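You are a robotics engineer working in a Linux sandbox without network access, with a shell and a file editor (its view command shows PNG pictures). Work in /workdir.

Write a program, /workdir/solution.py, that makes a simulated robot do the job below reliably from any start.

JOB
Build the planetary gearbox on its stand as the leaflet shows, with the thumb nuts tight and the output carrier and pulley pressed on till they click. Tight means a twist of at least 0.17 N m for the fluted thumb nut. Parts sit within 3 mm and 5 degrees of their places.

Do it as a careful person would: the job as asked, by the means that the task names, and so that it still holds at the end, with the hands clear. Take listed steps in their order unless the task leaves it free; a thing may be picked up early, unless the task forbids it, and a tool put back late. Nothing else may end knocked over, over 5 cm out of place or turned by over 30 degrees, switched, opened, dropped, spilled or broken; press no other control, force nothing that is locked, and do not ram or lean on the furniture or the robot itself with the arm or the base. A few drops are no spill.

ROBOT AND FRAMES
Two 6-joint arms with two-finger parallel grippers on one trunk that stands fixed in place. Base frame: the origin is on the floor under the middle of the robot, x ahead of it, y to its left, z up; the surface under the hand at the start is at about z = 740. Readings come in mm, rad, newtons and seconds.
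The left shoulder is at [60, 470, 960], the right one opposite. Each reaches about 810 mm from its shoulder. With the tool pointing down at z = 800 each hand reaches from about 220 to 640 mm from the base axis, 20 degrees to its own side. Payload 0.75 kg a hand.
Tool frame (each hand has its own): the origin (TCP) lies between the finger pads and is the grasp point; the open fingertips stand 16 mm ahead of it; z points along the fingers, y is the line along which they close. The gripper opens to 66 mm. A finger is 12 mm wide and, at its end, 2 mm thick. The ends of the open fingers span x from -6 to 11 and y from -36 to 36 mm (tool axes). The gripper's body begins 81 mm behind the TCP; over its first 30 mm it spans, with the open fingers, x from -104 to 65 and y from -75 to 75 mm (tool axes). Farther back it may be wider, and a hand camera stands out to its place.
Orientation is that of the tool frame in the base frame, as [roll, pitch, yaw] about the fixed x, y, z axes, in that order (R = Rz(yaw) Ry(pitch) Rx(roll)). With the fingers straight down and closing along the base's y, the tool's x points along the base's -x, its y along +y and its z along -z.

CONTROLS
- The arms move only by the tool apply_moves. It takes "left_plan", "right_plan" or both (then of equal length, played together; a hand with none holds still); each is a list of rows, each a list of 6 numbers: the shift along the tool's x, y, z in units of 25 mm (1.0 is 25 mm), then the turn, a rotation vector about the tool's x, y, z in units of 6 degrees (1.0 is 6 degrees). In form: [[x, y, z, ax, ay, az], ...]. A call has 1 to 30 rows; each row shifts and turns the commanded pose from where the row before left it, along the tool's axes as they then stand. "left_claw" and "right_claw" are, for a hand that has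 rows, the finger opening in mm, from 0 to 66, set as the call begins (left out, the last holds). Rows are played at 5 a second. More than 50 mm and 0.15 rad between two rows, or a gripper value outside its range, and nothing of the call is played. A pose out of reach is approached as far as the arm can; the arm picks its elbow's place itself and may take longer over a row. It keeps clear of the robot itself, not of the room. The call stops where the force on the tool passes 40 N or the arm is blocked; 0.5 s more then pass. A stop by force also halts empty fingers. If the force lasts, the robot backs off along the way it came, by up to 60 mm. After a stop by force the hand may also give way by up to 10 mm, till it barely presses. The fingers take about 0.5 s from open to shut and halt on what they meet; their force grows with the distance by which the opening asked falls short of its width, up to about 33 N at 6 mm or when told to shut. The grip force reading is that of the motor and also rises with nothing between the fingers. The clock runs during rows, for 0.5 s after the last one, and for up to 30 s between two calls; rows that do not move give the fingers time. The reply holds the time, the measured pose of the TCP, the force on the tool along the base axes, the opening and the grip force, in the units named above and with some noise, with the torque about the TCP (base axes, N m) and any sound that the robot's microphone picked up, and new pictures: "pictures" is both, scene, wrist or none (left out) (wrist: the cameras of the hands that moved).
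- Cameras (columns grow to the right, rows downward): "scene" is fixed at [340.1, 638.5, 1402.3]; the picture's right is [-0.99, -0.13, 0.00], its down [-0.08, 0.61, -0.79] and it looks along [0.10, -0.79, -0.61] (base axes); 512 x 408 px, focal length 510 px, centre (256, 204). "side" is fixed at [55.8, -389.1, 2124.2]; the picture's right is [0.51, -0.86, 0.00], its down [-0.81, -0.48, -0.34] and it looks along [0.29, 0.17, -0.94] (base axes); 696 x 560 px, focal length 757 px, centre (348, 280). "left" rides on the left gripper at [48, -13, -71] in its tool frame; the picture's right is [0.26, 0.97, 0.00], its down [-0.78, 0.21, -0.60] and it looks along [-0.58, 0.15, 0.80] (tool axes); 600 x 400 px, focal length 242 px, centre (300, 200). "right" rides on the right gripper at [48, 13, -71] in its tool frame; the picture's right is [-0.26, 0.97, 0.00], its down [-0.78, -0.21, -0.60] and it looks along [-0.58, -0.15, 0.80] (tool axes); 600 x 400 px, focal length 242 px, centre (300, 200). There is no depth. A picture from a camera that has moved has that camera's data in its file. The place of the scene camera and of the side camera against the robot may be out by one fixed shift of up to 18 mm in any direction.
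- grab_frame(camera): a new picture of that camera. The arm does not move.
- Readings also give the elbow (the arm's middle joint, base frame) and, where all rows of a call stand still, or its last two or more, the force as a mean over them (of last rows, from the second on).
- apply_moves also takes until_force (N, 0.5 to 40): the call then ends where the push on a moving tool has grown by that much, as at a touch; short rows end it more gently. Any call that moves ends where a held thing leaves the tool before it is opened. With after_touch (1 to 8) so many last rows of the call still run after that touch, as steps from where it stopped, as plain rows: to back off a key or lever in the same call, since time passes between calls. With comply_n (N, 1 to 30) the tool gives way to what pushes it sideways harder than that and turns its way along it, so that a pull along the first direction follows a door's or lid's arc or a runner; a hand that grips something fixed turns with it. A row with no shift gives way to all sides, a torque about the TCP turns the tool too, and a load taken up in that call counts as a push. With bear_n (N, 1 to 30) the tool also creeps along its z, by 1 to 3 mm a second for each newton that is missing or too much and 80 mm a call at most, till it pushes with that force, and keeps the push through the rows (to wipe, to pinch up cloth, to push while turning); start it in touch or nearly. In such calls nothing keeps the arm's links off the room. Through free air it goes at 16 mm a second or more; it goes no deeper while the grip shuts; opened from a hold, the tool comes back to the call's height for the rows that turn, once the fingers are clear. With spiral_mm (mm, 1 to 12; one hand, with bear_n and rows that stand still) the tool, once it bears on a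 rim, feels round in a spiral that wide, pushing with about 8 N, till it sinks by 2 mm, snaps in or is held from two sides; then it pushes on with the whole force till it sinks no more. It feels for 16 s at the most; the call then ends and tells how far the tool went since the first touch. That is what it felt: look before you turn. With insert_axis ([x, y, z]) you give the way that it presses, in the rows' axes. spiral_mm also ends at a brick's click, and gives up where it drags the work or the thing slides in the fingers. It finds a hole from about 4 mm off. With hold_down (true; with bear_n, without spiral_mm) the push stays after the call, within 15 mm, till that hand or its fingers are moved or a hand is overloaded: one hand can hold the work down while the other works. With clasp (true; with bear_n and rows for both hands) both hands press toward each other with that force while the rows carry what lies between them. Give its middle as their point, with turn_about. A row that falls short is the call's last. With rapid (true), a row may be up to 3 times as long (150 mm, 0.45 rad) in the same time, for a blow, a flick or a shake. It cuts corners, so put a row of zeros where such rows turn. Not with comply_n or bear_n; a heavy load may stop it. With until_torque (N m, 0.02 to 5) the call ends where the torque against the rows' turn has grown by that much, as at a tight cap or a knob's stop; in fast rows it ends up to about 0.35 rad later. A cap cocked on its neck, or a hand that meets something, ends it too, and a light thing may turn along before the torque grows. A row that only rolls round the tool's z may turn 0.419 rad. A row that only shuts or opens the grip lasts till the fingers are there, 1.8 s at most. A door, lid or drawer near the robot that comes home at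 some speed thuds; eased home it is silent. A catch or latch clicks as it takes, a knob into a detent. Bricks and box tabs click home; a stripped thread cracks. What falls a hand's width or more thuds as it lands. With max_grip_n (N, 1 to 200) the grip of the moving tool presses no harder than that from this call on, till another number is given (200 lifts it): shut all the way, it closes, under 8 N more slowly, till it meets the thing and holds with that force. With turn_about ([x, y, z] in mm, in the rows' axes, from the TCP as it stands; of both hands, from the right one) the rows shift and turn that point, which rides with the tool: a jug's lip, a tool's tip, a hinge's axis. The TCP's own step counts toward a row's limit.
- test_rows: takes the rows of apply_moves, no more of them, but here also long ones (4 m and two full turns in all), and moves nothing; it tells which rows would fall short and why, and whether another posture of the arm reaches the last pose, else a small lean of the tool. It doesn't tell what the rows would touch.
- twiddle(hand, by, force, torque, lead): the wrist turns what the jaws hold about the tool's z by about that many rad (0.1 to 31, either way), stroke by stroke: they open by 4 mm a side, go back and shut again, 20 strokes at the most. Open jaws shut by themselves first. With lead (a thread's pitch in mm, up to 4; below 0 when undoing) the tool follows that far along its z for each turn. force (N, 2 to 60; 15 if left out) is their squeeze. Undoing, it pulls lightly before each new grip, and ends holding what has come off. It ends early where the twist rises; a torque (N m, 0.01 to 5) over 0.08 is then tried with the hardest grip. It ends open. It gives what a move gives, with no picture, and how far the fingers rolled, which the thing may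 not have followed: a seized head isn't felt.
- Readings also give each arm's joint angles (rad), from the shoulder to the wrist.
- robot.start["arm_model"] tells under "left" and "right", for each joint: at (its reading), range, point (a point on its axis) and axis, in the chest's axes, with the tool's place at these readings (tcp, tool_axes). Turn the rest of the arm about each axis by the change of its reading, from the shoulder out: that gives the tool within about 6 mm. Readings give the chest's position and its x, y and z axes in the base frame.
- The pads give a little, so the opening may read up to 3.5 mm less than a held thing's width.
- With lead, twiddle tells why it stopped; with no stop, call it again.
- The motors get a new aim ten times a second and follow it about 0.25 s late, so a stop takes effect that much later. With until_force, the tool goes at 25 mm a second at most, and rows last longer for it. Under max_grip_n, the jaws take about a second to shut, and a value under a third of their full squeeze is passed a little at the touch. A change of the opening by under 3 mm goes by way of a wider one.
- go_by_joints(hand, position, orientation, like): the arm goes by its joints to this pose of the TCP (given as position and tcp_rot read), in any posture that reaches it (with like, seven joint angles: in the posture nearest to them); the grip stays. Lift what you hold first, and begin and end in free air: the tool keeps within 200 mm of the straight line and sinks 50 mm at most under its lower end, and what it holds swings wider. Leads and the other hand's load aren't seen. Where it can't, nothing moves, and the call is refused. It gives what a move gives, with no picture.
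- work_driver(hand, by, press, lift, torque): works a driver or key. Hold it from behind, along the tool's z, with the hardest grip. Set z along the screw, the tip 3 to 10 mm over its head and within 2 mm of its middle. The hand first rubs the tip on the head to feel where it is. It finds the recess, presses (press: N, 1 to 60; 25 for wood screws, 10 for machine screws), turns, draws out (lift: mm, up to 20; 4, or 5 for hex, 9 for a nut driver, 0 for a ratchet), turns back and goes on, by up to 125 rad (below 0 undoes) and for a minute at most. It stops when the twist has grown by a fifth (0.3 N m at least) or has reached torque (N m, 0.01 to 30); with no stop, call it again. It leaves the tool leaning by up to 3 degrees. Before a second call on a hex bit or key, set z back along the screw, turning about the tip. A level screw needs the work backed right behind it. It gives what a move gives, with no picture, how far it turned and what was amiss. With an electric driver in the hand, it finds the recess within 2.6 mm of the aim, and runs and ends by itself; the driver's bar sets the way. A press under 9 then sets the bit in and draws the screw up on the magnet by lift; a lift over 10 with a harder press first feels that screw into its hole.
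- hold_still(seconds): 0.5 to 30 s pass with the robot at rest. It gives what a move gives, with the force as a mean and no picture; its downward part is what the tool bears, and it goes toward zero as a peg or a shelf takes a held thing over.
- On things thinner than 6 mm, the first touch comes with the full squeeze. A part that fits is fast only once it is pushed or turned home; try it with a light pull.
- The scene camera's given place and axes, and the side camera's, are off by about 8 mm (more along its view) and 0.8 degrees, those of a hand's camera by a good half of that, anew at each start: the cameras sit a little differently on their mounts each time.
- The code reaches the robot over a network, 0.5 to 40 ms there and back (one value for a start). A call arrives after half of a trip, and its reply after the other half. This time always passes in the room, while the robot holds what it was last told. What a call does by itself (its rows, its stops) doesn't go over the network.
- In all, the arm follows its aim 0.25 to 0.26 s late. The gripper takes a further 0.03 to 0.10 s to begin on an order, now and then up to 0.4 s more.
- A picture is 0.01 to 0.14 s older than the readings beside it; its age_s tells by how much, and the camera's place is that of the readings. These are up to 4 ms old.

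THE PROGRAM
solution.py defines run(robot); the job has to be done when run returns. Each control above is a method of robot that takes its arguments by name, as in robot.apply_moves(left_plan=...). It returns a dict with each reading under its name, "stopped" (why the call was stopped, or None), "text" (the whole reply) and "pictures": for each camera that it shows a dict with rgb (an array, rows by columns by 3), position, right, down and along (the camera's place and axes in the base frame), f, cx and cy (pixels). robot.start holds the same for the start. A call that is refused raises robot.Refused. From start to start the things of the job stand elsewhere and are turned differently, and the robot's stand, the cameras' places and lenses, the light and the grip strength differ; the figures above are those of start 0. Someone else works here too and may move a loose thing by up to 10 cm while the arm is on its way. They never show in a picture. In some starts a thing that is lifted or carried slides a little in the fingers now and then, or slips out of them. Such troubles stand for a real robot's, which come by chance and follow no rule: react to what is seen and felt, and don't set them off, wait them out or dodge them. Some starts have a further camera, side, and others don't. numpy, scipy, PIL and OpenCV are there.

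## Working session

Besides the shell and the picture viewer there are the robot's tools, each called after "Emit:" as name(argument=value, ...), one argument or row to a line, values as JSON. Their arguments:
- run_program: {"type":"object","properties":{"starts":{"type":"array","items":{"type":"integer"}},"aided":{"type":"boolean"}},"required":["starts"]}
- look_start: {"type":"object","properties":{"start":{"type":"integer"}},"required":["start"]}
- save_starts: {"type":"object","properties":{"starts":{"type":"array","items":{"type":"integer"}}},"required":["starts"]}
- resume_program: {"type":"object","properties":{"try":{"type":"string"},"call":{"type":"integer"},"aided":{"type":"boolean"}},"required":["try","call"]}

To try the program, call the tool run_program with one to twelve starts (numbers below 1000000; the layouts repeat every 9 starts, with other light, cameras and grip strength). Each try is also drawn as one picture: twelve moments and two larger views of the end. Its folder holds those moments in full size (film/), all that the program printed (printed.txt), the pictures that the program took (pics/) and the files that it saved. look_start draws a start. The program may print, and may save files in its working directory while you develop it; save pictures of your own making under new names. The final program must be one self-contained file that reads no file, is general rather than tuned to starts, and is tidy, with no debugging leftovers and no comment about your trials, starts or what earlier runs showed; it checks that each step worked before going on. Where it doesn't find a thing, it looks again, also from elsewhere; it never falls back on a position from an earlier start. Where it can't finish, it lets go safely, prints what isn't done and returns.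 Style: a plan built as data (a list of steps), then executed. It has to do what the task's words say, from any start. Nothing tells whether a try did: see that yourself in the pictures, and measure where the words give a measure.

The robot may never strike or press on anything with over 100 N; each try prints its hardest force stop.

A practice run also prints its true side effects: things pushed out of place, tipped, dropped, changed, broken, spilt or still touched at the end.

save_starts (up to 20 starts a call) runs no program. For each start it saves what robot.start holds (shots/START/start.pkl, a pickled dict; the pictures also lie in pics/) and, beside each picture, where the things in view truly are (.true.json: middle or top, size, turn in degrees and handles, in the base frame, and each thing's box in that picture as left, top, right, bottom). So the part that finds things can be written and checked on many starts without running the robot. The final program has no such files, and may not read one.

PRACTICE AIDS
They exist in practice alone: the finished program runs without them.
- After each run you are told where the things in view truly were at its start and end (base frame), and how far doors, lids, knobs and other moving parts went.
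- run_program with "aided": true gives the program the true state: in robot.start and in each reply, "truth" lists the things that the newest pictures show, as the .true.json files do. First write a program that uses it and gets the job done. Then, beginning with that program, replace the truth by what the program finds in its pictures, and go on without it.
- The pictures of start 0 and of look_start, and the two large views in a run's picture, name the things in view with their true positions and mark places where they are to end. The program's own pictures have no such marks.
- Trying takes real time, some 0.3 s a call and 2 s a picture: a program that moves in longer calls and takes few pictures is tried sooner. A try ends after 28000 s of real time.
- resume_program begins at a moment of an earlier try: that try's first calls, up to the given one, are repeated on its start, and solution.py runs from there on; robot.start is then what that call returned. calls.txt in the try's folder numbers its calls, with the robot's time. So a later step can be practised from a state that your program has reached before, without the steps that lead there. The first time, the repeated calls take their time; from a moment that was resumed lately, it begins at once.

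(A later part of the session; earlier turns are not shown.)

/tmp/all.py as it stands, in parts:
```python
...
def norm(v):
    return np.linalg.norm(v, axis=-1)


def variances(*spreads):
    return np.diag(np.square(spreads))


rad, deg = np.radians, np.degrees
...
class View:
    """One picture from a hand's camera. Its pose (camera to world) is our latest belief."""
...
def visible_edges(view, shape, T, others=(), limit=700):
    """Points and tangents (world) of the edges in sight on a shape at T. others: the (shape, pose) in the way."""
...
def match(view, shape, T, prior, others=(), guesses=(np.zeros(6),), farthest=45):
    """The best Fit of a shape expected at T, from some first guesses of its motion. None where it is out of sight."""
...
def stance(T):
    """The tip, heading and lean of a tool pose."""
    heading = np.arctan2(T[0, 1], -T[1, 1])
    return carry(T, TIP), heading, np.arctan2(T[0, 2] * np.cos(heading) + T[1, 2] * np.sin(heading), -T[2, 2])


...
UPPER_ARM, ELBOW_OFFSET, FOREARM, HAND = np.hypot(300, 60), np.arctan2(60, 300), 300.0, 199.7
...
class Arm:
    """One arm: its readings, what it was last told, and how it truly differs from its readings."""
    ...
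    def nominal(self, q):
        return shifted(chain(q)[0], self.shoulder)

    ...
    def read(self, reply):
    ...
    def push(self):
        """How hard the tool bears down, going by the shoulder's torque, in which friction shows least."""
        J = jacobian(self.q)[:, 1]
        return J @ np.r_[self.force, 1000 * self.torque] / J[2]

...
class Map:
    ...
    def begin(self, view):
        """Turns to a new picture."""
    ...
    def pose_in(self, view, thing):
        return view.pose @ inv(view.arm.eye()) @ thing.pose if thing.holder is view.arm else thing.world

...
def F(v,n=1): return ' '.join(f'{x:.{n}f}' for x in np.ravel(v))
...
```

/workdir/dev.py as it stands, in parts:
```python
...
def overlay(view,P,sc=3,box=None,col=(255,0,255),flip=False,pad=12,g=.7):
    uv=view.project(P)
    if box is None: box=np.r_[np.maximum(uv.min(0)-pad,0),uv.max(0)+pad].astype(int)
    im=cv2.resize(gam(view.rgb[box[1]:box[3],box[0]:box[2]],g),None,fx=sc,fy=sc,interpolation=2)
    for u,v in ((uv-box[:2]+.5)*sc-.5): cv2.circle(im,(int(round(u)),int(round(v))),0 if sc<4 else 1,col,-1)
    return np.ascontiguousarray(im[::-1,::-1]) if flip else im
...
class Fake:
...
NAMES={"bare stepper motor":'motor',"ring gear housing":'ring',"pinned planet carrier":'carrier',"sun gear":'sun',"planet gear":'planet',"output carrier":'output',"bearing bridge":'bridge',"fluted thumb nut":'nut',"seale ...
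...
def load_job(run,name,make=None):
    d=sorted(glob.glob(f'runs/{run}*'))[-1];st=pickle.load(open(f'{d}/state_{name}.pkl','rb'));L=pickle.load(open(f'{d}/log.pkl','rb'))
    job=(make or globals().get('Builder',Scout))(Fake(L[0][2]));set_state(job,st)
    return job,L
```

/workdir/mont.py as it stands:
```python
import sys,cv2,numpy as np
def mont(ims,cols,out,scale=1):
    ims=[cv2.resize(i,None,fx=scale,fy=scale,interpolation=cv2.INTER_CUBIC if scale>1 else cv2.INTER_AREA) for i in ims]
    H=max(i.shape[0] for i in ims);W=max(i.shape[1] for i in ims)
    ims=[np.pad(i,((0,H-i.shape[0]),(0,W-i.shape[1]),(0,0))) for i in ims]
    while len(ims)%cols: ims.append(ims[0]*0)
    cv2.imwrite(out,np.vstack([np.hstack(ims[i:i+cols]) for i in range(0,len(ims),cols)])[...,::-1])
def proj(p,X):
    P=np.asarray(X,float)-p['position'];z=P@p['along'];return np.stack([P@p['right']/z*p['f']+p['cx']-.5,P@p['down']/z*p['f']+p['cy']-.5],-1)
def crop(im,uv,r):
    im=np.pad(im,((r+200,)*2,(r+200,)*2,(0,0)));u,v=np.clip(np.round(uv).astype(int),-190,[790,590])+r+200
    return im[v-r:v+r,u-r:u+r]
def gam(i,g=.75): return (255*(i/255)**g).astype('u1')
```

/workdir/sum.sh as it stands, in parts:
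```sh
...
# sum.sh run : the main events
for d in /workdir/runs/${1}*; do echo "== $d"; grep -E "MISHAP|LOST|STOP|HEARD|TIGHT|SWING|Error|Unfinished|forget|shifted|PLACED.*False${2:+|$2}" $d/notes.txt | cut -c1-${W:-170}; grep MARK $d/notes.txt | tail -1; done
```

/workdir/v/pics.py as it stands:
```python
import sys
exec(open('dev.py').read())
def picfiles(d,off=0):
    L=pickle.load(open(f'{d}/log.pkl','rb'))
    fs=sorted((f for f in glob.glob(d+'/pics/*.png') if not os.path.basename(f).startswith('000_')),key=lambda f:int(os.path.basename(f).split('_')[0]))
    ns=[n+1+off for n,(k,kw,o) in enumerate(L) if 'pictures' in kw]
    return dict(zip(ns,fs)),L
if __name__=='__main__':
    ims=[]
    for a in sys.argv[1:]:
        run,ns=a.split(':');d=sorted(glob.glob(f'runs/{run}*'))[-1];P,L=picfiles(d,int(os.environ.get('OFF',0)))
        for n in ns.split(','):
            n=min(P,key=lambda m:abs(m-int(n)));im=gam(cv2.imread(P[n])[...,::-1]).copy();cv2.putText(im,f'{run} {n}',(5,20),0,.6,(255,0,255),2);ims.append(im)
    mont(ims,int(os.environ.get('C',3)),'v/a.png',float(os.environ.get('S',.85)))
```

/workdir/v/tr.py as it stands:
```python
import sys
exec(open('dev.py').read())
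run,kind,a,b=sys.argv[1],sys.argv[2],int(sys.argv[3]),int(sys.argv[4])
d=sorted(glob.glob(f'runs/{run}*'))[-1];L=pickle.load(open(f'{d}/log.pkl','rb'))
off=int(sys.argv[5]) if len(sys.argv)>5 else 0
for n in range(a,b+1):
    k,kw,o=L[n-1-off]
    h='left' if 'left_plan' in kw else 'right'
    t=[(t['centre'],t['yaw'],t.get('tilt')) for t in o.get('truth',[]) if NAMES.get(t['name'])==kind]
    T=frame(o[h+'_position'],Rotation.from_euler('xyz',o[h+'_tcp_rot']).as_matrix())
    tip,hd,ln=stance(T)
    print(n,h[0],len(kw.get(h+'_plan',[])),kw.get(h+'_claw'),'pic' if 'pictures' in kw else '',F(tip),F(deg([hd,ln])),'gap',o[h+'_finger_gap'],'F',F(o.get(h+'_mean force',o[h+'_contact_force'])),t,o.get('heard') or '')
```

View /workdir/v/a.png

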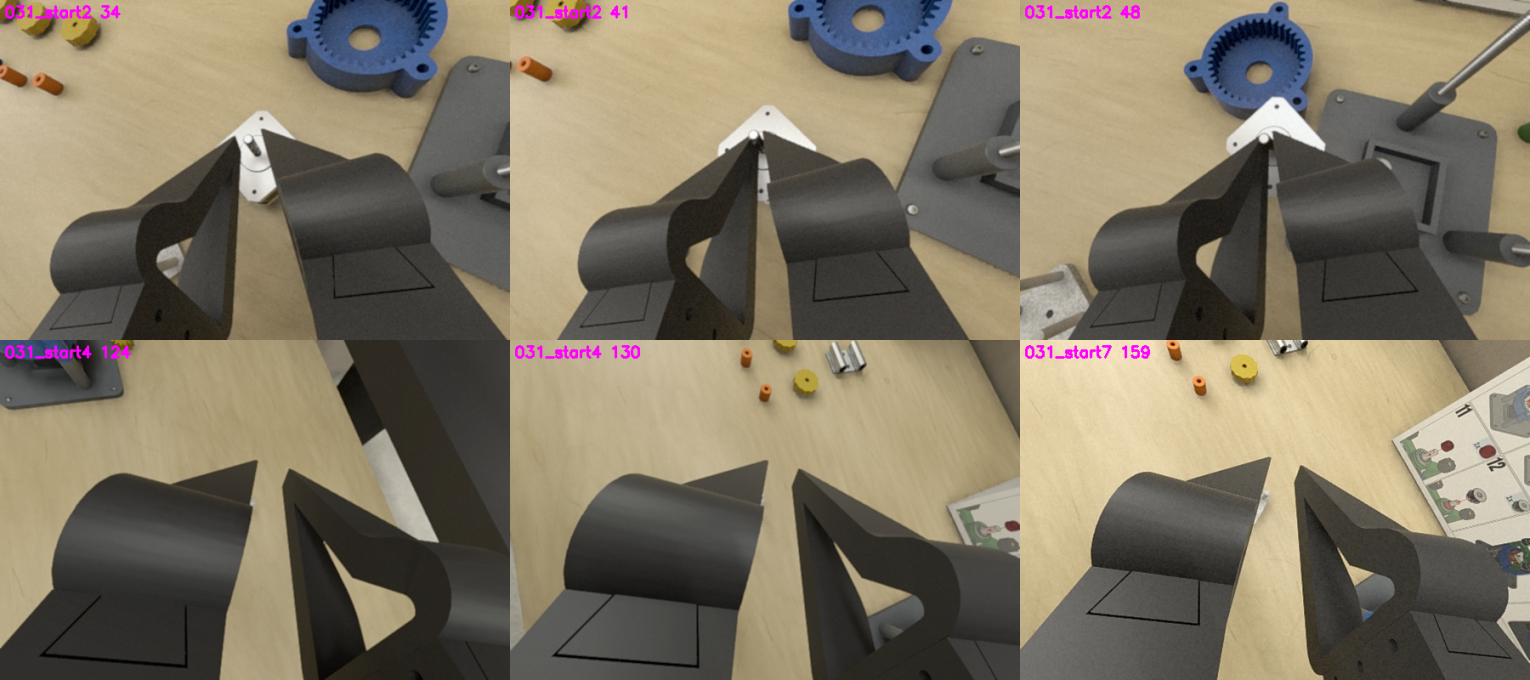

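```bash
cd /workdir && cat > v/b.py <<'EOF'
exec(open('dev.py').read())
rows=[]
for d in sorted(glob.glob('runs/03[01]*')):
    L=pickle.load(open(d+'/log.pkl','rb'));N=open(d+'/notes.txt').read().split('\n')
    picks=[(int(l[1:l.index(']')]),l.split()[2]) for l in N if ' PICK ' in l]
    for n0,kind in picks:
        for n in range(n0,min(n0+25,len(L)-2)):
            k,kw,o=L[n];h='left' if 'left_plan' in kw else 'right'
            if kw.get(h+'_claw')==0:
                o2=L[n+1][2];a=Arm(Fake(o),h);T=a.nominal(a.q);w=T[:3,3]-HAND*T[:3,2]-a.shoulder
                rows.append((kind,norm(w[:2]),norm((T[:3,3]-a.shoulder)[:2]),o2[h+'_position'][2]-o[h+'_position'][2],d[5:],h));break
for r in sorted(rows,key=lambda r:-r[1])[:26]: print(r[0],F(r[1:4],0),*r[4:])
print([F(r[1:4],0) for r in rows if r[0]=='motor'])
EOF
./py v/b.py; sed -n '/MARK bridge0_fit/,/MARK nut0_picked/p' runs/031_start7/notes.txt | cut -c1-170 | head -24; ./py v/tr.py 031_start7 nut 536 543 | cut -c1-190
```

```text
motor 586 731 1 031_start2 right
nut 575 710 26 031_start6 right
ring 568 688 27 031_start6 left
ring 568 683 24 031_start7 left
carrier 564 701 26 031_start6 right
bridge 561 675 28 031_start7 right
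bridge 561 675 28 031_start7 right
bearing 561 677 17 031_start6 right
ring 559 688 27 030_start5 left
ring 559 686 22 031_start5 left
carrier 558 533 29 031_start5 left
ring 558 686 26 030_start5 left
ring 557 691 25 031_start6 left
bridge 557 675 28 031_start2 right
ring 557 686 24 030_start5 left
ring 556 679 31 031_start5 left
motor 555 615 18 030_start5 right
bearing 555 659 25 031_start6 right
nut 555 677 28 031_start7 right
nut 555 677 28 031_start7 right
bridge 554 682 28 031_start6 right
bridge 554 656 25 031_start5 right
ring 554 686 25 030_start2 left
ring 553 690 27 030_start9 left
carrier 553 529 29 031_start7 left
carrier 553 529 29 031_start7 left
['490 587 21', '546 673 17', '555 615 18', '529 545 23', '586 731 1', '444 577 26', '539 672 20', '504 623 19', '504 634 21', '441 575 24', '529 545 26']
[535] MARK bridge0_fit
[535] PICK nut right 34.7 46.0 31.0 9.6
[537] look right sta:0.74/2.4 bri:0.71/0.8 rin:0.64/1.2 out:0.70/0.9 mot:0.67/2.0 pla:0.68/0.6 sun:0.51/0.7 pla:0.52/1.5 pla:0.70/0.5 pul:0.67/0.8 bea:0.74/1.3 nut:0.79/0
[539] look right bea:0.72/3.5 nut:0.73/1.8 nut:0.72/1.3 nut:0.74/1.3 col:0.69/1.0 jit -0.9 0.5 0.6
[541] look right bea:0.69/2.9 nut:0.73/0.9 nut:0.19/0.5 col:0.62/1.6 jit -0.6 -0.0 0.5
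[541] MISHAP it was not where it had been seen
[541] MARK nut0_mishap0
[541] forget nut 663.7 -382.0 740.0
[545] look right sta:0.75/1.6 bri:0.70/0.5 rin:0.64/1.0 mot:0.67/0.5 pla:0.67/0.6 sun:0.65/0.5 pla:0.52/0.5 pla:0.71/0.7 pul:0.66/1.4 bea:0.74/1.6 nut:0.72/0.6 nut:0.73/1
[545] PICK nut right 30.1 46.0 31.0 9.6
[547] look right sta:0.72/1.6 bri:0.70/1.4 rin:0.68/0.8 out:0.70/0.7 car:0.71/0.7 pla:0.70/0.6 sun:0.50/0.9 pla:0.74/0.7 pla:0.69/0.6 pul:0.68/0.5 bea:0.68/1.0 nut:0.76/1
[549] look right nut:0.74/2.2 col:0.68/1.1 jit -0.6 -0.0 0.2
[551] look right nut:0.30/1.1 col:0.66/1.3 jit -0.3 0.0 -0.0
[551] forget nut 567.0 -392.5 740.0
[551] MISHAP it was not where it had been seen
[551] MARK nut0_mishap1
[555] look right sta:0.73/1.4 bri:0.72/1.1 rin:0.66/0.8 out:0.72/1.2 car:0.68/1.0 pla:0.68/0.7 sun:0.50/1.5 pla:0.72/0.9 pla:0.72/0.7 pul:0.71/0.4 bea:0.68/0.7 nut:0.75/1
[555] found nut 567.0 -386.6 740.0 32.0 0.73
[555] PICK nut right 32.0 46.0 31.0 9.6
[557] look right sta:0.73/1.4 bri:0.72/0.9 rin:0.68/0.9 out:0.74/0.6 car:0.66/1.1 pla:0.70/1.1 sun:0.48/0.7 pla:0.75/0.4 pla:0.70/0.7 pul:0.68/0.6 bea:0.68/0.5 nut:0.76/0
[559] look right nut:0.73/1.3 col:0.70/1.4 jit -0.1 0.1 0.2
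[561] look right nut:0.23/2.6 col:0.64/0.8 jit -0.2 -0.1 0.0
[561] MISHAP it was not where it had been seen
[561] MARK nut0_mishap2
536 r 11 31.0  658.7 -383.3 917.0 36.4 46.7 gap 30.7 F 3.7 -0.5 -1.1 [([737.0, -401.0, 748.0], -117.0, 0), ([657.0, -384.0, 748.0], -110.0, 0), ([560.0, -394.0, 748.0], -100.0, 0)] 
537 r 2 None pic 658.5 -382.8 917.1 36.4 46.8 gap 30.7 F 4.1 -0.4 -1.0 [([737.0, -401.0, 748.0], -117.0, 0), ([657.0, -384.0, 748.0], -110.0, 0), ([560.0, -394.0, 748.0], -100.0, 0)] 
538 r 7 None  652.6 -372.1 767.7 37.1 44.9 gap 30.7 F -3.5 0.4 1.5 [([737.0, -401.0, 748.0], -117.0, 0), ([657.0, -384.0, 748.0], -110.0, 0), ([560.0, -394.0, 748.0], -100.0, 0)] 
539 r 2 None pic 653.0 -372.0 767.9 37.1 45.0 gap 30.7 F -2.8 -0.2 1.4 [([737.0, -401.0, 748.0], -117.0, 0), ([657.0, -384.0, 748.0], -110.0, 0), ([560.0, -394.0, 748.0], -100.0, 0)] 
540 r 3 None  659.4 -382.6 749.1 35.9 45.7 gap 30.7 F -2.6 0.1 1.9 [([737.0, -401.0, 748.0], -117.0, 0), ([661.0, -392.0, 752.0], -135.0, 69), ([560.0, -394.0, 748.0], -100.0, 0)] 
541 r 2 None pic 659.3 -382.2 748.3 36.0 45.6 gap 30.7 F -2.6 -0.3 1.6 [([737.0, -401.0, 748.0], -117.0, 0), ([663.0, -392.0, 752.0], -149.0, 84), ([560.0, -394.0, 748.0], -100.0, 0)] 
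542 r 3 35.0  659.5 -381.9 748.3 35.9 45.6 gap 34.8 F -1.9 -0.4 1.1 [([737.0, -401.0, 748.0], -117.0, 0), ([663.0, -394.0, 752.0], -153.0, 90), ([560.0, -394.0, 748.0], -100.0, 0)] 
543 r 7 None  659.5 -384.9 899.8 35.7 45.3 gap 34.8 F 0.7 0.1 -0.8 [([737.0, -401.0, 748.0], -117.0, 0), ([663.0, -393.0, 752.0], -152.0, 90), ([560.0, -394.0, 748.0], -100.0, 0)] 
```

```bash
cd /workdir && for s in 2 5 6 9 7; do echo == $s; grep -E "SWING|spun|TIGHT|PLACED nut" runs/031_start$s/notes.txt | sed -E 's/truth //; s/\.0//g' | cut -c1-110 | awk '{printf "%s%s", $0, (/spun/ ? " ; " : "\n")}' | sed -E 's/\[[0-9]+, -?[0-9]+, ([0-9]+)\]/\1/g; s/spun //g; s/ tilt 0//g; s/yaw//g' | cut -c1-420; done
```

```text
== 2
[583] PLACED nut True off -0.3 -0.4 7 | -0.5 0.1 2.2 845  -89
[584] SWING right 50 71.2 54.7
[661] 4.82 843  -37 ; [730] 2.75 841  -25 ; [798] 0.53 839  -46 ; [838] 0.20 839  -107 ; [845] TIGHT 0.30 0.20
[880] PLACED nut True off -0.1 -0.3 6.1 | -0.9 -0.8 -0.8 845  -26
[881] SWING left 50 5.6 -39.4
[922] 4.53 843  103 ; [950] 2.81 841  -127 ; [978] 1.27 840  -4 ; [996] 0.42 839  -8 ; [1052] TIGHT 0.31 0.42
[1086] PLACED nut True off 0.1 -0.2 6.8 | -0.2 -0.3 -0.8 845  19
[1087] SWING right 42 102 42
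[1120] 6.95 839  -110 ; [1142] 6.96 839  -110 ; [1164] 6.96 839  -110 ; [1186] 6.97 839  -110 ; [1208] 6.97 839  -110 ; [1230] 6.97 839  -110 ; [1252] 6.97 839  -110 ; [1274] 6.96 839  -110 ; [1296] 6.96 839  -110 ; [1318] 6.96 839  -110 ; [1370] 6.95 839  -110 ; [1399] 6.96 839  -110 ; [1428] 6.96 839  -110 ; [1457] 6.96 839  -110 ; [1487] 6.95 839  -110 ; [1518] 6.96 839  -110 ; [1548] 6.96 839  -110 ; [1578] 6.96 
== 5
[544] PLACED nut True off 69.7 -346.9 -90.5 | 1.8 -0.2 0 748  -91
[571] PLACED nut True off -109.8 -359.1 -91.4 | 2 -1 -1.6 748  -137
[608] PLACED nut True off -0.2 0 6.6 | -0.3 0.3 -0.3 845  -111
[609] SWING right 50 69.4 55.9
[701] 58 843  24 ; [785] 3.35 842  173 ; [870] 1.81 840  -49 ; [954] 13 839  -133 ; [998] 0.74 839  -135 ; [1028] 0.63 839  -136 ; [1049] 0.60 839  -137 ; [1111] TIGHT 0.23 0.60
[1145] PLACED nut True off 0 -0 6.2 | -1.1 0.2 0.4 845  -29
[1146] SWING left 50 -46.4 -94.4
[1184] 6.12 839  -139 ; [1210] 6.12 839  -139 ; [1236] 6.12 839  -139 ; [1262] 6.11 839  -139 ; [1288] 6.11 839  -139 ; [1314] 6.11 839  -139 ; [1340] 6.10 839  -139 ; [1366] 6.10 839  -139 ; [1392] 6.10 839  -139 ; [1418] 6.10 839  -139 ; [1470] 6.10 839  -139 ; [1499] 6.11 839  -139 ; [1530] 6.10 839  -139 ; [1559] 6.11 839  -139 ; [1589] 6.11 839  -139 ; [1626] 6.12 839  -139 ; [1665] 6.12 839  -139 ; [1700] 6.12 
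== 6
[533] PLACED nut True off 0.3 -0.4 5.9 | -0.1 -0.1 0.3 845  -75
[534] SWING right 50 71.3 56.3
[625] 4.28 843  66 ; [701] 2.69 842  -160 ; [777] 0.82 840  -39 ; [805] 0.35 839  113 ; [841] -0.35 839  -19 ; [867] -0.76 839  -111 ; [873] TIGHT 0.31 -0.76
[902] PLACED nut True off -0.1 -0.6 6.3 | -0.8 0.7 -6.1 845  -96
[903] SWING left 50 4.2 -39.3
[941] 4.28 843  45 ; [969] 2.62 842  179 ; [997] 1.12 840  -48 ; [1013] 0.22 839  -2 ; [1065] 03 839  -135 ; [1071] TIGHT 0.40 03
[1108] PLACED nut True off 0.4 -0 6.7 | 1.9 -0.4 0.3 845  -45
[1109] SWING right 46 103.7 42.2
[1139] 4.89 843  102 ; [1159] 3.34 842  -125 ; [1179] 1.69 840  29 ; [1199] 0.43 839  -78 ; [1228] TIGHT 0.34 0.43
== 9
[651] PLACED nut True off 0.2 0.1 6.2 | 1.4 -0.7 -1.3 845  -46
[652] SWING right 50 98.6 58.1
[691] 4.67 843  109 ; [721] 2.83 842  -110 ; [751] 1.33 840  42 ; [773] 0.34 839  -4 ; [823] 05 839  -65 ; [829] TIGHT 0.37 05
[874] PLACED nut True off -0.2 0.3 6.1 | 0.2 0.1 0.2 845  -135
[875] SWING right 42 36.9 -27.6
[904] 57 843  13 ; [924] 3.34 842  166 ; [944] 28 840  -43 ; [964] 0.47 839  -169 ; [999] TIGHT 0.30 0.47
[1030] PLACED nut True off 1.6 1 7.9 | 4.4 -9.3 -4.2 845  -92
[1070] PLACED nut True off 2.1 2 6.4 | 9.6 -10.3 -11.6 845  -101
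[1099] PLACED nut True off -0.4 -0.6 7 | -1.2 0.5 1.6 845  -88
[1100] SWING right 38 117.4 42.4
[1128] 5.43 843  30 ; [1146] 3.99 841  149 ; [1164] 2.51 840  -93 ; [1182] 1.32 839  -111 ; [1194] 16 839  -114 ; [1204] 14 839  -117 ; [1233] TIGHT 0.32 14
== 7
[607] PLACED nut True off -0.2 0.1 6.5 | 0 -0.3 0.2 845  -35
[608] SWING right 50 70.2 55.2
[692] 4.75 843  124 ; [766] 2.96 842  -91 ; [840] 1.36 840  46 ; [894] 0.21 839  -18 ; [935] 03 839  -45 ; [942] TIGHT 0.29 03
```

```bash
cd /workdir && cat > v/tr2.py <<'EOF'
import sys
exec(open('dev.py').read())
run,kind,a,b,near=sys.argv[1],sys.argv[2],int(sys.argv[3]),int(sys.argv[4]),eval(sys.argv[5])
d=sorted(glob.glob(f'runs/{run}*'))[-1];L=pickle.load(open(f'{d}/log.pkl','rb'));off=int(os.environ.get('OFF',0))
for n in range(a,b+1):
    k,kw,o=L[n-1-off]
    h='left' if 'left_plan' in kw else 'right'
    t=sorted([t for t in o.get('truth',[]) if NAMES.get(t['name'])==kind],key=lambda t:norm(np.array(t['centre'][:2])-near))
    t=f"{F(t[0]['centre'],0)} y{t[0]['yaw']:.0f} t{t[0].get('tilt')}" if t else ''
    A=Arm(Fake(o),h);tip,hd,ln=stance(A.nominal(A.q))
    print(n,len(kw.get(h+'_plan',[])),kw.get(h+'_claw',''),'pic'*('pictures' in kw),F(tip),'|',F(deg([hd,ln]),0),'g',o[h+'_finger_gap'],'F',F(A.force,0),'p',F(A.push(),0),'q4',F(A.q[4],2),t,o.get('heard') or '')
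EOF
./py v/tr2.py 031_start2 nut 1088 1104 "(560,-83)"; echo; ./py v/tr2.py 031_start5 nut 1148 1166 "(560,3)"
```

```text
1088 6 36.0  569.1 -82.4 908.7 | 72 42 g 35.8 F -0 -1 0 p 0 q4 0.83 560 -83 845 y19 t0 
1089 2  pic 568.7 -82.0 908.7 | 72 42 g 35.8 F -0 0 1 p 1 q4 0.83 560 -83 845 y19 t0 
1090 5   562.4 -83.5 869.0 | 73 42 g 35.8 F 1 1 1 p 1 q4 0.77 560 -83 845 y19 t0 
1091 2  pic 562.1 -83.6 868.5 | 73 42 g 35.8 F 1 1 1 p 1 q4 0.77 560 -83 845 y19 t0 
1092 3   561.0 -84.9 846.8 | 73 42 g 35.8 F 1 0 1 p 1 q4 0.73 560 -83 845 y19 t0 
1093 2  pic 561.0 -85.0 846.5 | 73 42 g 35.8 F 1 0 1 p 1 q4 0.73 560 -83 845 y19 t0 
1094 2   561.3 -86.3 840.9 | 72 41 g 35.8 F -4 -2 0 p -1 q4 0.73 560 -83 845 y19 t0 
1095 2   562.8 -85.1 843.1 | 73 41 g 35.8 F -3 -2 0 p -0 q4 0.73 560 -83 845 y19 t0 
1096 9 30.0  562.0 -85.8 840.5 | 43 41 g 29.7 F 4 2 -2 p -1 q4 0.33 560 -83 845 y19 t0 
1097 14 30.0  564.6 -81.1 844.7 | 103 43 g 29.7 F -7 -2 0 p -1 q4 1.34 560 -83 845 y28 t0 
1098 2   562.2 -85.6 838.8 | 103 42 g 29.7 F 8 3 -1 p -0 q4 1.33 560 -83 845 y30 t0 
1099 2   563.0 -85.4 841.8 | 103 42 g 29.7 F 6 2 -2 p -1 q4 1.33 560 -83 845 y30 t0 
1100 14 20.0  558.1 -88.0 844.4 | 43 41 g 22.9 F 5 4 0 p 1 q4 0.32 558 -84 849 y-34 t1 
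1101 14 30.0  565.0 -83.0 844.8 | 102 42 g 29.9 F -6 -2 0 p -1 q4 1.32 560 3 839 y-50 t0 
1102 14 20.0  557.8 -91.7 838.9 | 43 41 g 19.9 F 3 2 -2 p -2 q4 0.31 560 3 839 y-50 t0 
1103 14 30.0  562.2 -83.1 844.6 | 103 42 g 29.9 F -6 -3 1 p -0 q4 1.33 560 3 839 y-50 t0 
1104 14 20.0  555.1 -92.9 840.8 | 43 41 g 19.9 F 4 2 -2 p -1 q4 0.31 560 3 839 y-50 t0 

1148 22 36.0  545.3 0.7 908.2 | -75 50 g 36.4 F -4 3 1 p 0 q4 -0.69 560 3 845 y-29 t0 
1149 2  pic 545.5 0.6 907.9 | -75 50 g 36.4 F -4 3 0 p 0 q4 -0.69 560 3 845 y-29 t0 
1150 5   548.4 -1.3 862.5 | -75 49 g 36.4 F -2 2 1 p 0 q4 -0.65 560 3 845 y-29 t0 
1151 2  pic 548.5 -1.4 862.6 | -75 49 g 36.4 F -2 2 1 p 1 q4 -0.65 560 3 845 y-29 t0 
1152 2   546.1 -1.3 848.5 | -75 49 g 36.4 F 1 -1 2 p 2 q4 -0.61 560 3 845 y-29 t0 
1153 2  pic 545.8 -0.9 847.8 | -75 49 g 36.4 F 0 -0 1 p 1 q4 -0.61 560 3 845 y-29 t0 
1154 2   546.2 -2.3 841.9 | -75 50 g 36.4 F -2 1 2 p 1 q4 -0.60 560 3 845 y-29 t0 
1155 2   545.5 -0.5 837.6 | -75 49 g 36.4 F -4 3 1 p -0 q4 -0.61 560 3 845 y-29 t0 
1156 2   546.6 0.1 839.7 | -75 49 g 36.4 F -4 2 0 p -0 q4 -0.62 560 3 845 y-29 t0 
1157 2   546.7 -0.8 840.0 | -75 49 g 36.4 F -4 2 0 p -0 q4 -0.62 560 3 845 y-29 t0 
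1158 6 30.0  550.0 3.1 839.9 | -98 49 g 30.4 F -6 4 1 p -0 q4 -1.14 560 3 845 y-29 t0 
1159 13 30.0  549.3 -0.7 838.5 | -50 49 g 30.4 F 4 -3 -2 p -1 q4 -0.22 635 -40 839 y-139 t0 
1160 13 20.0  548.9 2.5 840.7 | -98 50 g 20.4 F -5 3 1 p 0 q4 -1.13 635 -40 839 y-139 t0 
1161 13 30.0  549.0 0.1 839.0 | -50 49 g 30.4 F 4 -3 -3 p -2 q4 -0.22 635 -40 839 y-139 t0 
1162 13 20.0  548.6 0.9 840.6 | -98 49 g 20.4 F -6 4 1 p -0 q4 -1.14 635 -40 839 y-139 t0 
1163 13 30.0  548.5 0.2 840.3 | -51 49 g 30.4 F 4 -2 -2 p -1 q4 -0.22 635 -40 839 y-139 t0 
1164 13 20.0  548.6 3.3 838.6 | -98 49 g 20.4 F -6 4 1 p 0 q4 -1.13 635 -40 839 y-139 t0 
1165 13 30.0  548.6 -0.4 839.1 | -50 49 g 30.4 F 3 -3 -2 p -1 q4 -0.22 635 -40 839 y-139 t0 
1166 13 20.0  548.9 2.6 838.3 | -98 49 g 20.4 F -5 4 0 p -1 q4 -1.13 635 -40 839 y-139 t0 
```

```bash
cd /workdir && sed -n '/MARK nut2_tighten/,/MARK bearing0_fit/p' runs/031_start6/notes.txt | grep -v " look " | cut -c1-150 | head -40; ./py v/tr2.py 031_start6 bearing 1262 1275 "(585,-40)";  ./py v/pics.py 031_start6:1237,1242,1246,1253,1274,1341
```

```text
[1230] MARK nut2_tighten
[1230] PICK bearing right 30.7 33.9 33.5 13.8
[1241] shifted? 0.53 0.69 0.53 -0.2 -0.0 -0.6 -0.2 0.8 -0.5
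[1241]  held off 116.6 -256.1 -69.1 | -0.7 0.8 41.1 F 5.8 1.1 -2.3 push -0.6 gap 24.4 truth [704.0, -294.0, 771.0] yaw -60.0 tilt 0
[1242] MARK bearing0_picked
[1242] TURN 10.9 54.5 34.6
[1244] shifted? 0.52 0.64 0.51 -0.1 0.2 0.2 0.9 0.2 0.3
[1244]  held off 2.6 -1.8 66.8 | -0.5 0.1 -0.0 F -3.2 -2.4 -0.5 push -0.7 gap 24.2 truth [588.0, -41.0, 906.0] yaw -36.0 tilt 0
[1244] TURN 11.9 54.5 34.7
[1246] shifted? 0.47 0.70 0.47 -0.0 -0.2 0.4 -1.7 -0.3 0.9
[1246]  held off 2.6 -1.4 44.1 | -0.2 -0.3 -0.2 F 0.9 0.4 1.2 push 1.1 gap 24.2 truth [588.0, -41.0, 883.0] yaw -36.0 tilt 1
[1248] shifted? 0.46 0.44 0.46 -0.0 -0.1 0.2 -0.4 0.2 -1.7
[1248]  held off 0.4 -0.6 34.5 | 0.1 -0.2 -0.2 F -1.0 -0.5 0.6 push 0.6 gap 24.2 truth [585.0, -40.0, 873.0] yaw -36.0 tilt 1
[1253] shifted? 0.45 0.28 0.45 -0.1 0.8 0.2 7.2 0.6 1.4
[1253]  held off -0.4 0.1 31.6 | -0.2 0.3 0.2 F -4.7 -3.2 -0.3 push -0.8 gap 24.2 truth [585.0, -40.0, 871.0] yaw -36.0 tilt 1
[1268] off -0.3 0.2 4.3 | -0.1 0.1 0.1 F -1.7 -1.0 3.2 push 2.9 gap 24.2 
[1269] off -0.2 0.4 4.3 | -0.1 0.1 0.1 F -2.6 -1.6 4.0 push 3.5 gap 24.2 stuck
[1270] off -0.1 0.5 4.3 | -0.1 0.1 0.0 F -1.8 -1.2 4.5 push 4.0 gap 24.2 stuck
[1274] shifted? 0.69 3.85 0.72 0.0 -0.1 3.8 -5.4 -0.6 -4.1
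[1274] PLACED bearing True off 0.2 -0.2 4.2 | -2.6 -5.2 -4.3 truth [585.0, -39.0, 844.0] yaw -34.0 tilt 7
[1275] MISHAP it did not stay where it was put
[1275] MARK bearing0_mishap0
[1278] PICK bearing right 25.2 37.5 33.5 13.8
[1279] STOP right None ["right hand out of reach, approached as far as the arm can: row 17 (row 17: the arm can't take that pose from this posture; sh
[1280] STOP right None ["right hand out of reach, approached as far as the arm can: row 2 (row 2: the arm can't take that pose from this posture; shor
[1297] shifted? 0.57 0.78 0.57 -0.3 0.3 0.4 1.8 -0.9 1.4
[1297]  held off -3.8 -0.1 23.1 | -4.0 -2.0 61.2 F 1.5 0.9 -2.0 push -1.7 gap 24.6 truth [581.0, -39.0, 862.0] yaw -32.0 tilt 9
[1298] MARK bearing0_picked
[1298] TURN 10.8 54.3 34.0
[1300] shifted? 0.55 0.87 0.55 0.2 0.1 -0.2 1.5 -0.6 0.4
[1300]  held off 0.6 1.2 85.6 | 1.4 -0.6 -0.1 F -0.7 -0.9 -0.4 push -0.3 gap 24.6 truth [586.0, -38.0, 924.0] yaw -3.0 tilt 9
[1300] TURN 11.9 54.3 34.2
[1302] shifted? 0.54 0.66 0.55 -0.0 -0.8 0.2 -6.5 0.0 -0.8
[1302]  held off -0.1 -2.8 42.1 | -0.4 -0.5 0.2 F 1.1 0.6 1.0 push 1.0 gap 24.6 truth [585.0, -42.0, 881.0] yaw -3.0 tilt 7
[1304] shifted? 0.48 0.56 0.49 1.3 -0.4 -0.2 -4.0 -10.8 1.6
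[1304]  held off -0.3 1.7 35.0 | -0.1 0.2 -0.1 F -0.9 -0.5 0.6 push 0.4 gap 24.6 truth [585.0, -37.0, 874.0] yaw -3.0 tilt 7
[1310] shifted? 0.49 0.28 0.48 0.0 0.0 0.2 0.2 -0.2 -2.1
[1310]  held off -0.0 -0.1 31.2 | -0.1 0.3 -0.0 F -4.4 -3.1 -0.3 push -0.9 gap 24.6 truth [585.0, -39.0, 870.0] yaw -3.0 tilt 7
[1312] off 0.3 0.3 29.2 | -0.2 -0.2 -0.0 F 0.5 -0.5 3.5 push 3.5 gap 24.6 
[1314] off 0.5 0.3 28.9 | -0.1 -0.2 0.1 F 1.5 0.7 4.0 push 4.1 gap 24.6 
1262 2   584.3 -38.0 852.4 | 55 34 g 24.2 F -2 -2 1 p 1 q4 0.79 585 -39 856 y-36 t1 
1263 2   583.7 -38.5 848.1 | 55 34 g 24.2 F -1 -1 1 p 1 q4 0.79 584 -39 851 y-36 t1 
1264 2   584.1 -38.1 847.8 | 55 34 g 24.2 F 1 1 1 p 1 q4 0.78 585 -39 851 y-36 t1 
1265 2   584.3 -37.9 845.3 | 55 34 g 24.2 F 1 1 1 p 1 q4 0.78 585 -39 849 y-36 t1 
1266 2   584.4 -37.7 842.9 | 55 34 g 24.2 F 1 0 2 p 2 q4 0.77 585 -39 846 y-36 t1 
1267 2   584.0 -38.2 840.2 | 55 34 g 24.2 F -2 -0 1 p 1 q4 0.77 585 -39 843 y-36 t1 
1268 2   584.0 -38.2 840.1 | 55 34 g 24.2 F -2 -1 3 p 3 q4 0.77 585 -39 843 y-36 t1 
1269 2   584.1 -38.1 840.0 | 55 34 g 24.2 F -3 -2 4 p 3 q4 0.77 585 -39 843 y-36 t1 
1270 2   584.1 -37.9 840.0 | 55 34 g 24.2 F -2 -1 4 p 4 q4 0.77 585 -39 843 y-36 t1 
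1271 2   585.9 -38.7 844.3 | 55 33 g 24.2 F -2 -0 1 p 0 q4 0.79 586 -40 848 y-36 t1 
1272 3 30.5  586.4 -39.4 844.6 | 55 33 g 30.6 F -3 -1 -0 p -0 q4 0.79 585 -39 844 y-34 t6 
1273 4   586.9 -39.7 862.5 | 55 33 g 30.4 F -0 1 -2 p -2 q4 0.85 585 -39 844 y-34 t7 
1274 2  pic 587.1 -40.0 863.2 | 55 33 g 30.4 F 1 0 -2 p -2 q4 0.85 585 -39 844 y-34 t7 
1275 2   587.5 -39.9 901.8 | 55 33 g 30.4 F 1 1 -2 p -2 q4 0.95 585 -39 844 y-34 t7 
```

View /workdir/v/a.png

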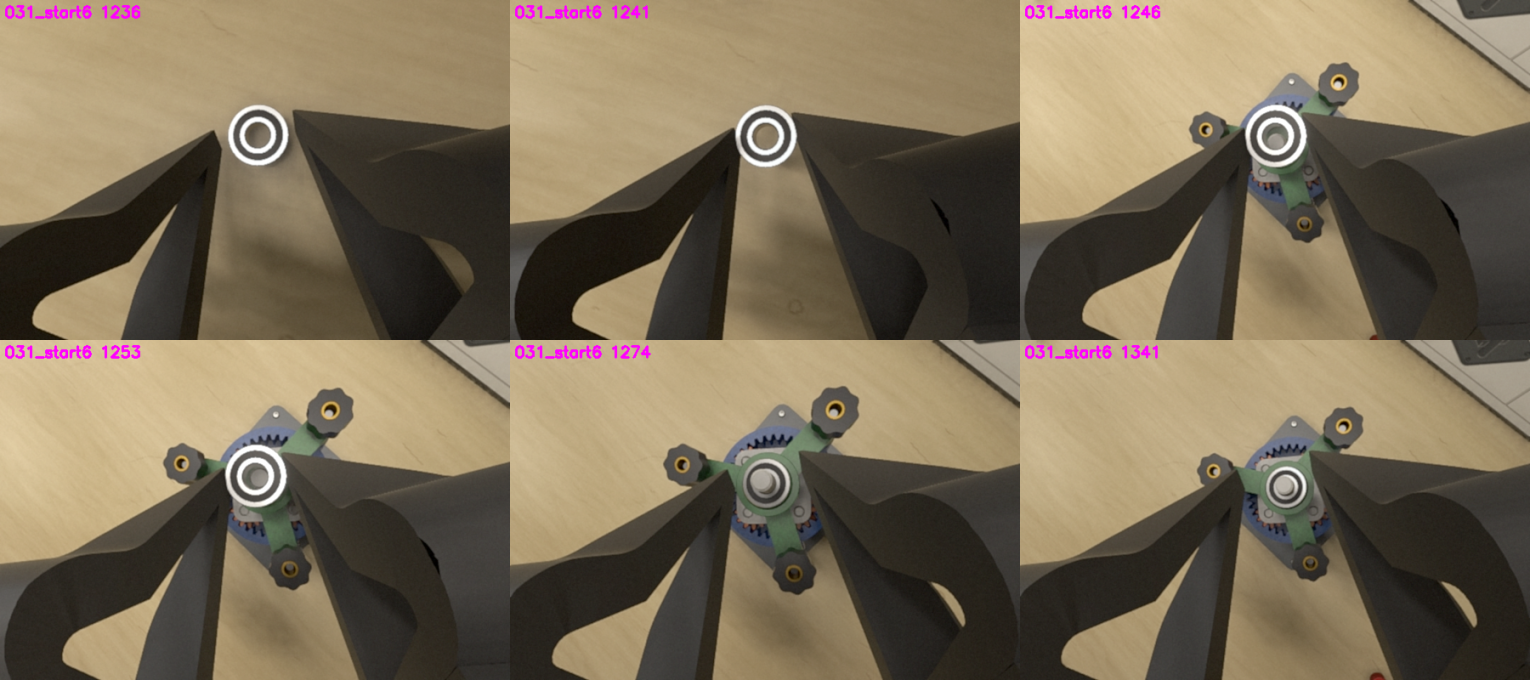

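```bash
cd /workdir && sed -n '/MARK output0_picked/,/MISHAP it would/p' runs/031_start9/notes.txt | grep -v " look " | cut -c1-130 | awk 'NR<22 || NR%5==0' | head -36; cat > v/b.py <<'EOF'
import pickle
L=pickle.load(open('runs/031_start9/log.pkl','rb'))
last=None
for n in range(370,580):
    o=L[n-1][2];t={x['name'][:6]:x['centre'][2] for x in o.get('truth',[]) if x['name'][:6] in('pinned','output','sun ge')}
    s=(t.get('pinned'),t.get('sun ge'))
    if s!=last or o.get('heard'): print(n,t,o.get('heard') or '');last=s
EOF
./py v/b.py | head -30
```

```text
[381] MARK output0_picked
[381] TURN 11.6 -21.6 34.5
[383]  held off -3.2 3.5 64.3 | 0.1 -0.1 0.3 F -3.2 -3.9 -0.5 push -0.7 gap 8.3 truth [532.0, -86.0, 902.0] yaw -92.0 tilt 1
[383] TURN 11.6 -21.6 34.7
[385]  held off 2.4 -2.6 20.8 | 0.1 0.2 -0.2 F 0.3 0.4 1.3 push 1.2 gap 8.3 truth [537.0, -93.0, 858.0] yaw -93.0 tilt 1
[387]  held off -0.4 -0.5 12.6 | -0.2 0.3 -0.3 F -0.9 -0.6 0.6 push 0.3 gap 8.3 truth [534.0, -90.0, 849.0] yaw -93.0 tilt 1
[389]  held off -0.4 0.3 9.0 | 0.2 0.3 -0.1 F -0.4 -0.5 0.4 push 0.2 gap 8.3 truth [534.0, -90.0, 846.0] yaw -92.0 tilt 1
[394] HEARD snap
[394] off 0.6 -0.1 2.2 | -0.1 0.1 0.3 F -4.1 -3.5 4.7 push 3.6 gap 8.3 
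[395] off 0.6 -0.1 2.2 | -0.2 0.1 0.3 F -3.8 -3.7 3.8 push 2.7 gap 8.3 
[396] off 0.7 -0.0 2.2 | -0.1 0.0 0.2 F -1.3 -1.1 3.9 push 3.3 gap 8.3 stuck
[397] off 0.8 -0.0 2.1 | -0.0 -0.0 0.1 F -1.2 -1.2 5.0 push 4.4 gap 8.3 stuck
[398]  held off 0.3 0.1 2.4 | -0.1 0.2 0.0 F -1.4 -1.1 5.6 push 4.9 gap 8.3 truth [535.0, -90.0, 839.0] yaw -92.0 tilt 1
[399] off 0.3 0.0 2.4 | -0.2 0.1 0.0 F -0.4 0.2 5.8 push 5.4 gap 8.3 stuck
[400] off 0.2 -0.1 2.6 | -0.0 0.0 -0.4 F -1.9 -3.1 2.1 push 1.4 gap 8.3 stuck
[401] off 0.4 0.0 2.5 | -0.1 -0.1 -0.4 F 0.1 1.3 6.3 push 6.0 gap 8.3 stuck
[402] off 0.4 -0.2 2.5 | 0.2 -0.3 -1.0 F -2.8 -3.2 2.5 push 1.7 gap 8.3 stuck
[403] off 0.4 -0.2 2.4 | 0.2 -0.0 -0.9 F -2.0 -2.8 4.2 push 3.4 gap 8.3 stuck
[404] off 0.3 0.0 2.4 | 0.1 -0.1 -0.8 F -1.0 -2.5 3.2 push 2.6 gap 8.3 stuck
[405] off 0.4 0.0 2.3 | 0.0 -0.2 -0.8 F 0.5 -1.5 6.6 push 6.1 gap 8.3 stuck
[406] off 0.4 0.5 2.2 | -0.3 0.3 -0.0 F 0.7 -0.2 5.3 push 5.2 gap 8.3 stuck
[410] off -0.4 -0.4 2.4 | -0.3 0.0 0.3 F -3.6 -4.3 6.3 push 5.0 gap 8.3 stuck
[415] off -0.5 0.5 2.3 | -0.2 0.2 2.0 F 1.1 3.1 3.5 push 3.6 gap 8.3 stuck
[420] off 0.4 -0.2 2.5 | 0.1 -0.1 -1.9 F 1.1 1.6 6.9 push 7.0 gap 8.3 stuck
[425] off 0.1 0.3 2.4 | -0.0 0.2 2.3 F 1.1 1.0 2.6 push 2.6 gap 8.3 stuck
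[430] off -0.4 0.3 2.5 | 0.2 -0.0 -1.1 F 3.8 4.6 3.4 push 4.3 gap 8.3 stuck
[435] off -0.8 -1.1 2.8 | 0.1 -0.4 -2.4 F -2.9 -3.6 4.2 push 3.3 gap 8.3 stuck
[440] off -0.4 0.9 2.5 | -0.4 0.3 3.2 F 0.7 2.1 4.1 push 4.0 gap 8.5 stuck
[543] MARK output0_picked
[549]  held off -0.5 -0.3 11.0 | -0.1 0.2 -0.1 F -1.3 -1.6 0.1 push -0.1 gap 8.5 truth [535.0, -90.0, 848.0] yaw -4.0 tilt 1
[564]  held off 0.8 0.2 1.8 | 0.3 -0.2 -0.3 F -2.0 -1.6 6.6 push 6.2 gap 8.5 truth [536.0, -90.0, 839.0] yaw -4.0 tilt 0
[571] PLACED output True off 0.7 0.2 1.7 | 0.5 -0.3 0.0 truth [536.0, -90.0, 839.0] yaw 0.0 tilt 0
[586] TURN 12.1 56.2 33.6
[594]  held off 0.5 0.2 41.3 | -0.1 -0.2 -0.0 F -0.7 -0.7 0.4 push 0.2 gap 34.7 truth [548.0, -90.0, 864.0] yaw -90.0 tilt 0
[636] MARK nut0_picked
[642]  held off 0.5 0.1 14.8 | -0.1 0.3 0.1 F -2.5 -1.8 0.5 push -0.1 gap 22.8 truth [586.0, -90.0, 852.0] yaw -45.0 tilt 1
370 {'sun ge': 804.0, 'pinned': 805.0, 'output': 765.0} 
394 {'sun ge': 804.0, 'pinned': 805.0, 'output': 839.0} snap
444 {'sun ge': 850.0, 'pinned': 851.0, 'output': 885.0} 
445 {'sun ge': 863.0, 'pinned': 864.0, 'output': 898.0} 
447 {'sun ge': 825.0, 'pinned': 826.0, 'output': 860.0} 
448 {'sun ge': 824.0, 'pinned': 825.0, 'output': 859.0} 
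449 {'sun ge': 821.0, 'pinned': 822.0, 'output': 856.0} 
451 {'sun ge': 814.0, 'pinned': 815.0, 'output': 849.0} 
455 {'sun ge': 812.0, 'pinned': 813.0, 'output': 847.0} 
457 {'sun ge': 804.0, 'pinned': 805.0, 'output': 839.0} 
520 {'sun ge': 804.0, 'pinned': 805.0, 'output': 857.0} pop
562 {'sun ge': 804.0, 'pinned': 805.0, 'output': 839.0} snap
```

```bash
cd /workdir && cat > v/b.py <<'EOF'
exec(open('v/pics.py').read().split("if __name__")[0])
def view_at(job,P,L,n):
    k,kw,o=L[n-1];h='left' if 'left_plan' in kw else 'right';a=job.arms[h=='right']
    o['pictures'][h]['rgb']=np.ascontiguousarray(cv2.imread(P[n])[...,::-1]);a.read(o);return View(a)
ims=[]
for run,ns in (('031_start6',(1241,1246)),('031_start9',(1243,1248))):
    job,L=load_job(run,'bearing0_picked');P,L=picfiles('runs/'+run)
    for n in ns:
        n=min(P,key=lambda m:abs(m-n));v=view_at(job,P,L,n);job.map.begin(v);T=job.map.pose_in(v,job.part)
        f=match(v,job.part.shape,T,variances(1,1,1,.01,.01,.01));print(n,f.share,f.twist)
        ims.append(overlay(v,visible_edges(v,job.part.shape,f.pose)[0],4,g=1))
mont(ims,4,'v/a.png')
EOF
./py v/b.py; sed -n '/def view_at/,/return View/p' v/b.py >> v/pics.py.tmp; python3 - <<'EOF'
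s=open('/workdir/v/pics.py').read();t=open('/workdir/v/pics.py.tmp').read()
open('/workdir/v/pics.py','w').write(s.replace("if __name__",t+"if __name__"))
EOF
rm v/pics.py.tmp
```

```text
1241 0.5150385713929465 [ 0.61 -0.38 -0.38 -0.    0.01 -0.  ]
1246 0.4793813023531989 [ 0.58 -0.32  0.17 -0.    0.01 -0.  ]
1241 0.4486987827774521 [-2.14 -0.5  -3.51 -0.   -0.   -0.  ]
1248 0.42888790714337877 [ 0.02 -0.14  0.57 -0.    0.   -0.  ]
```

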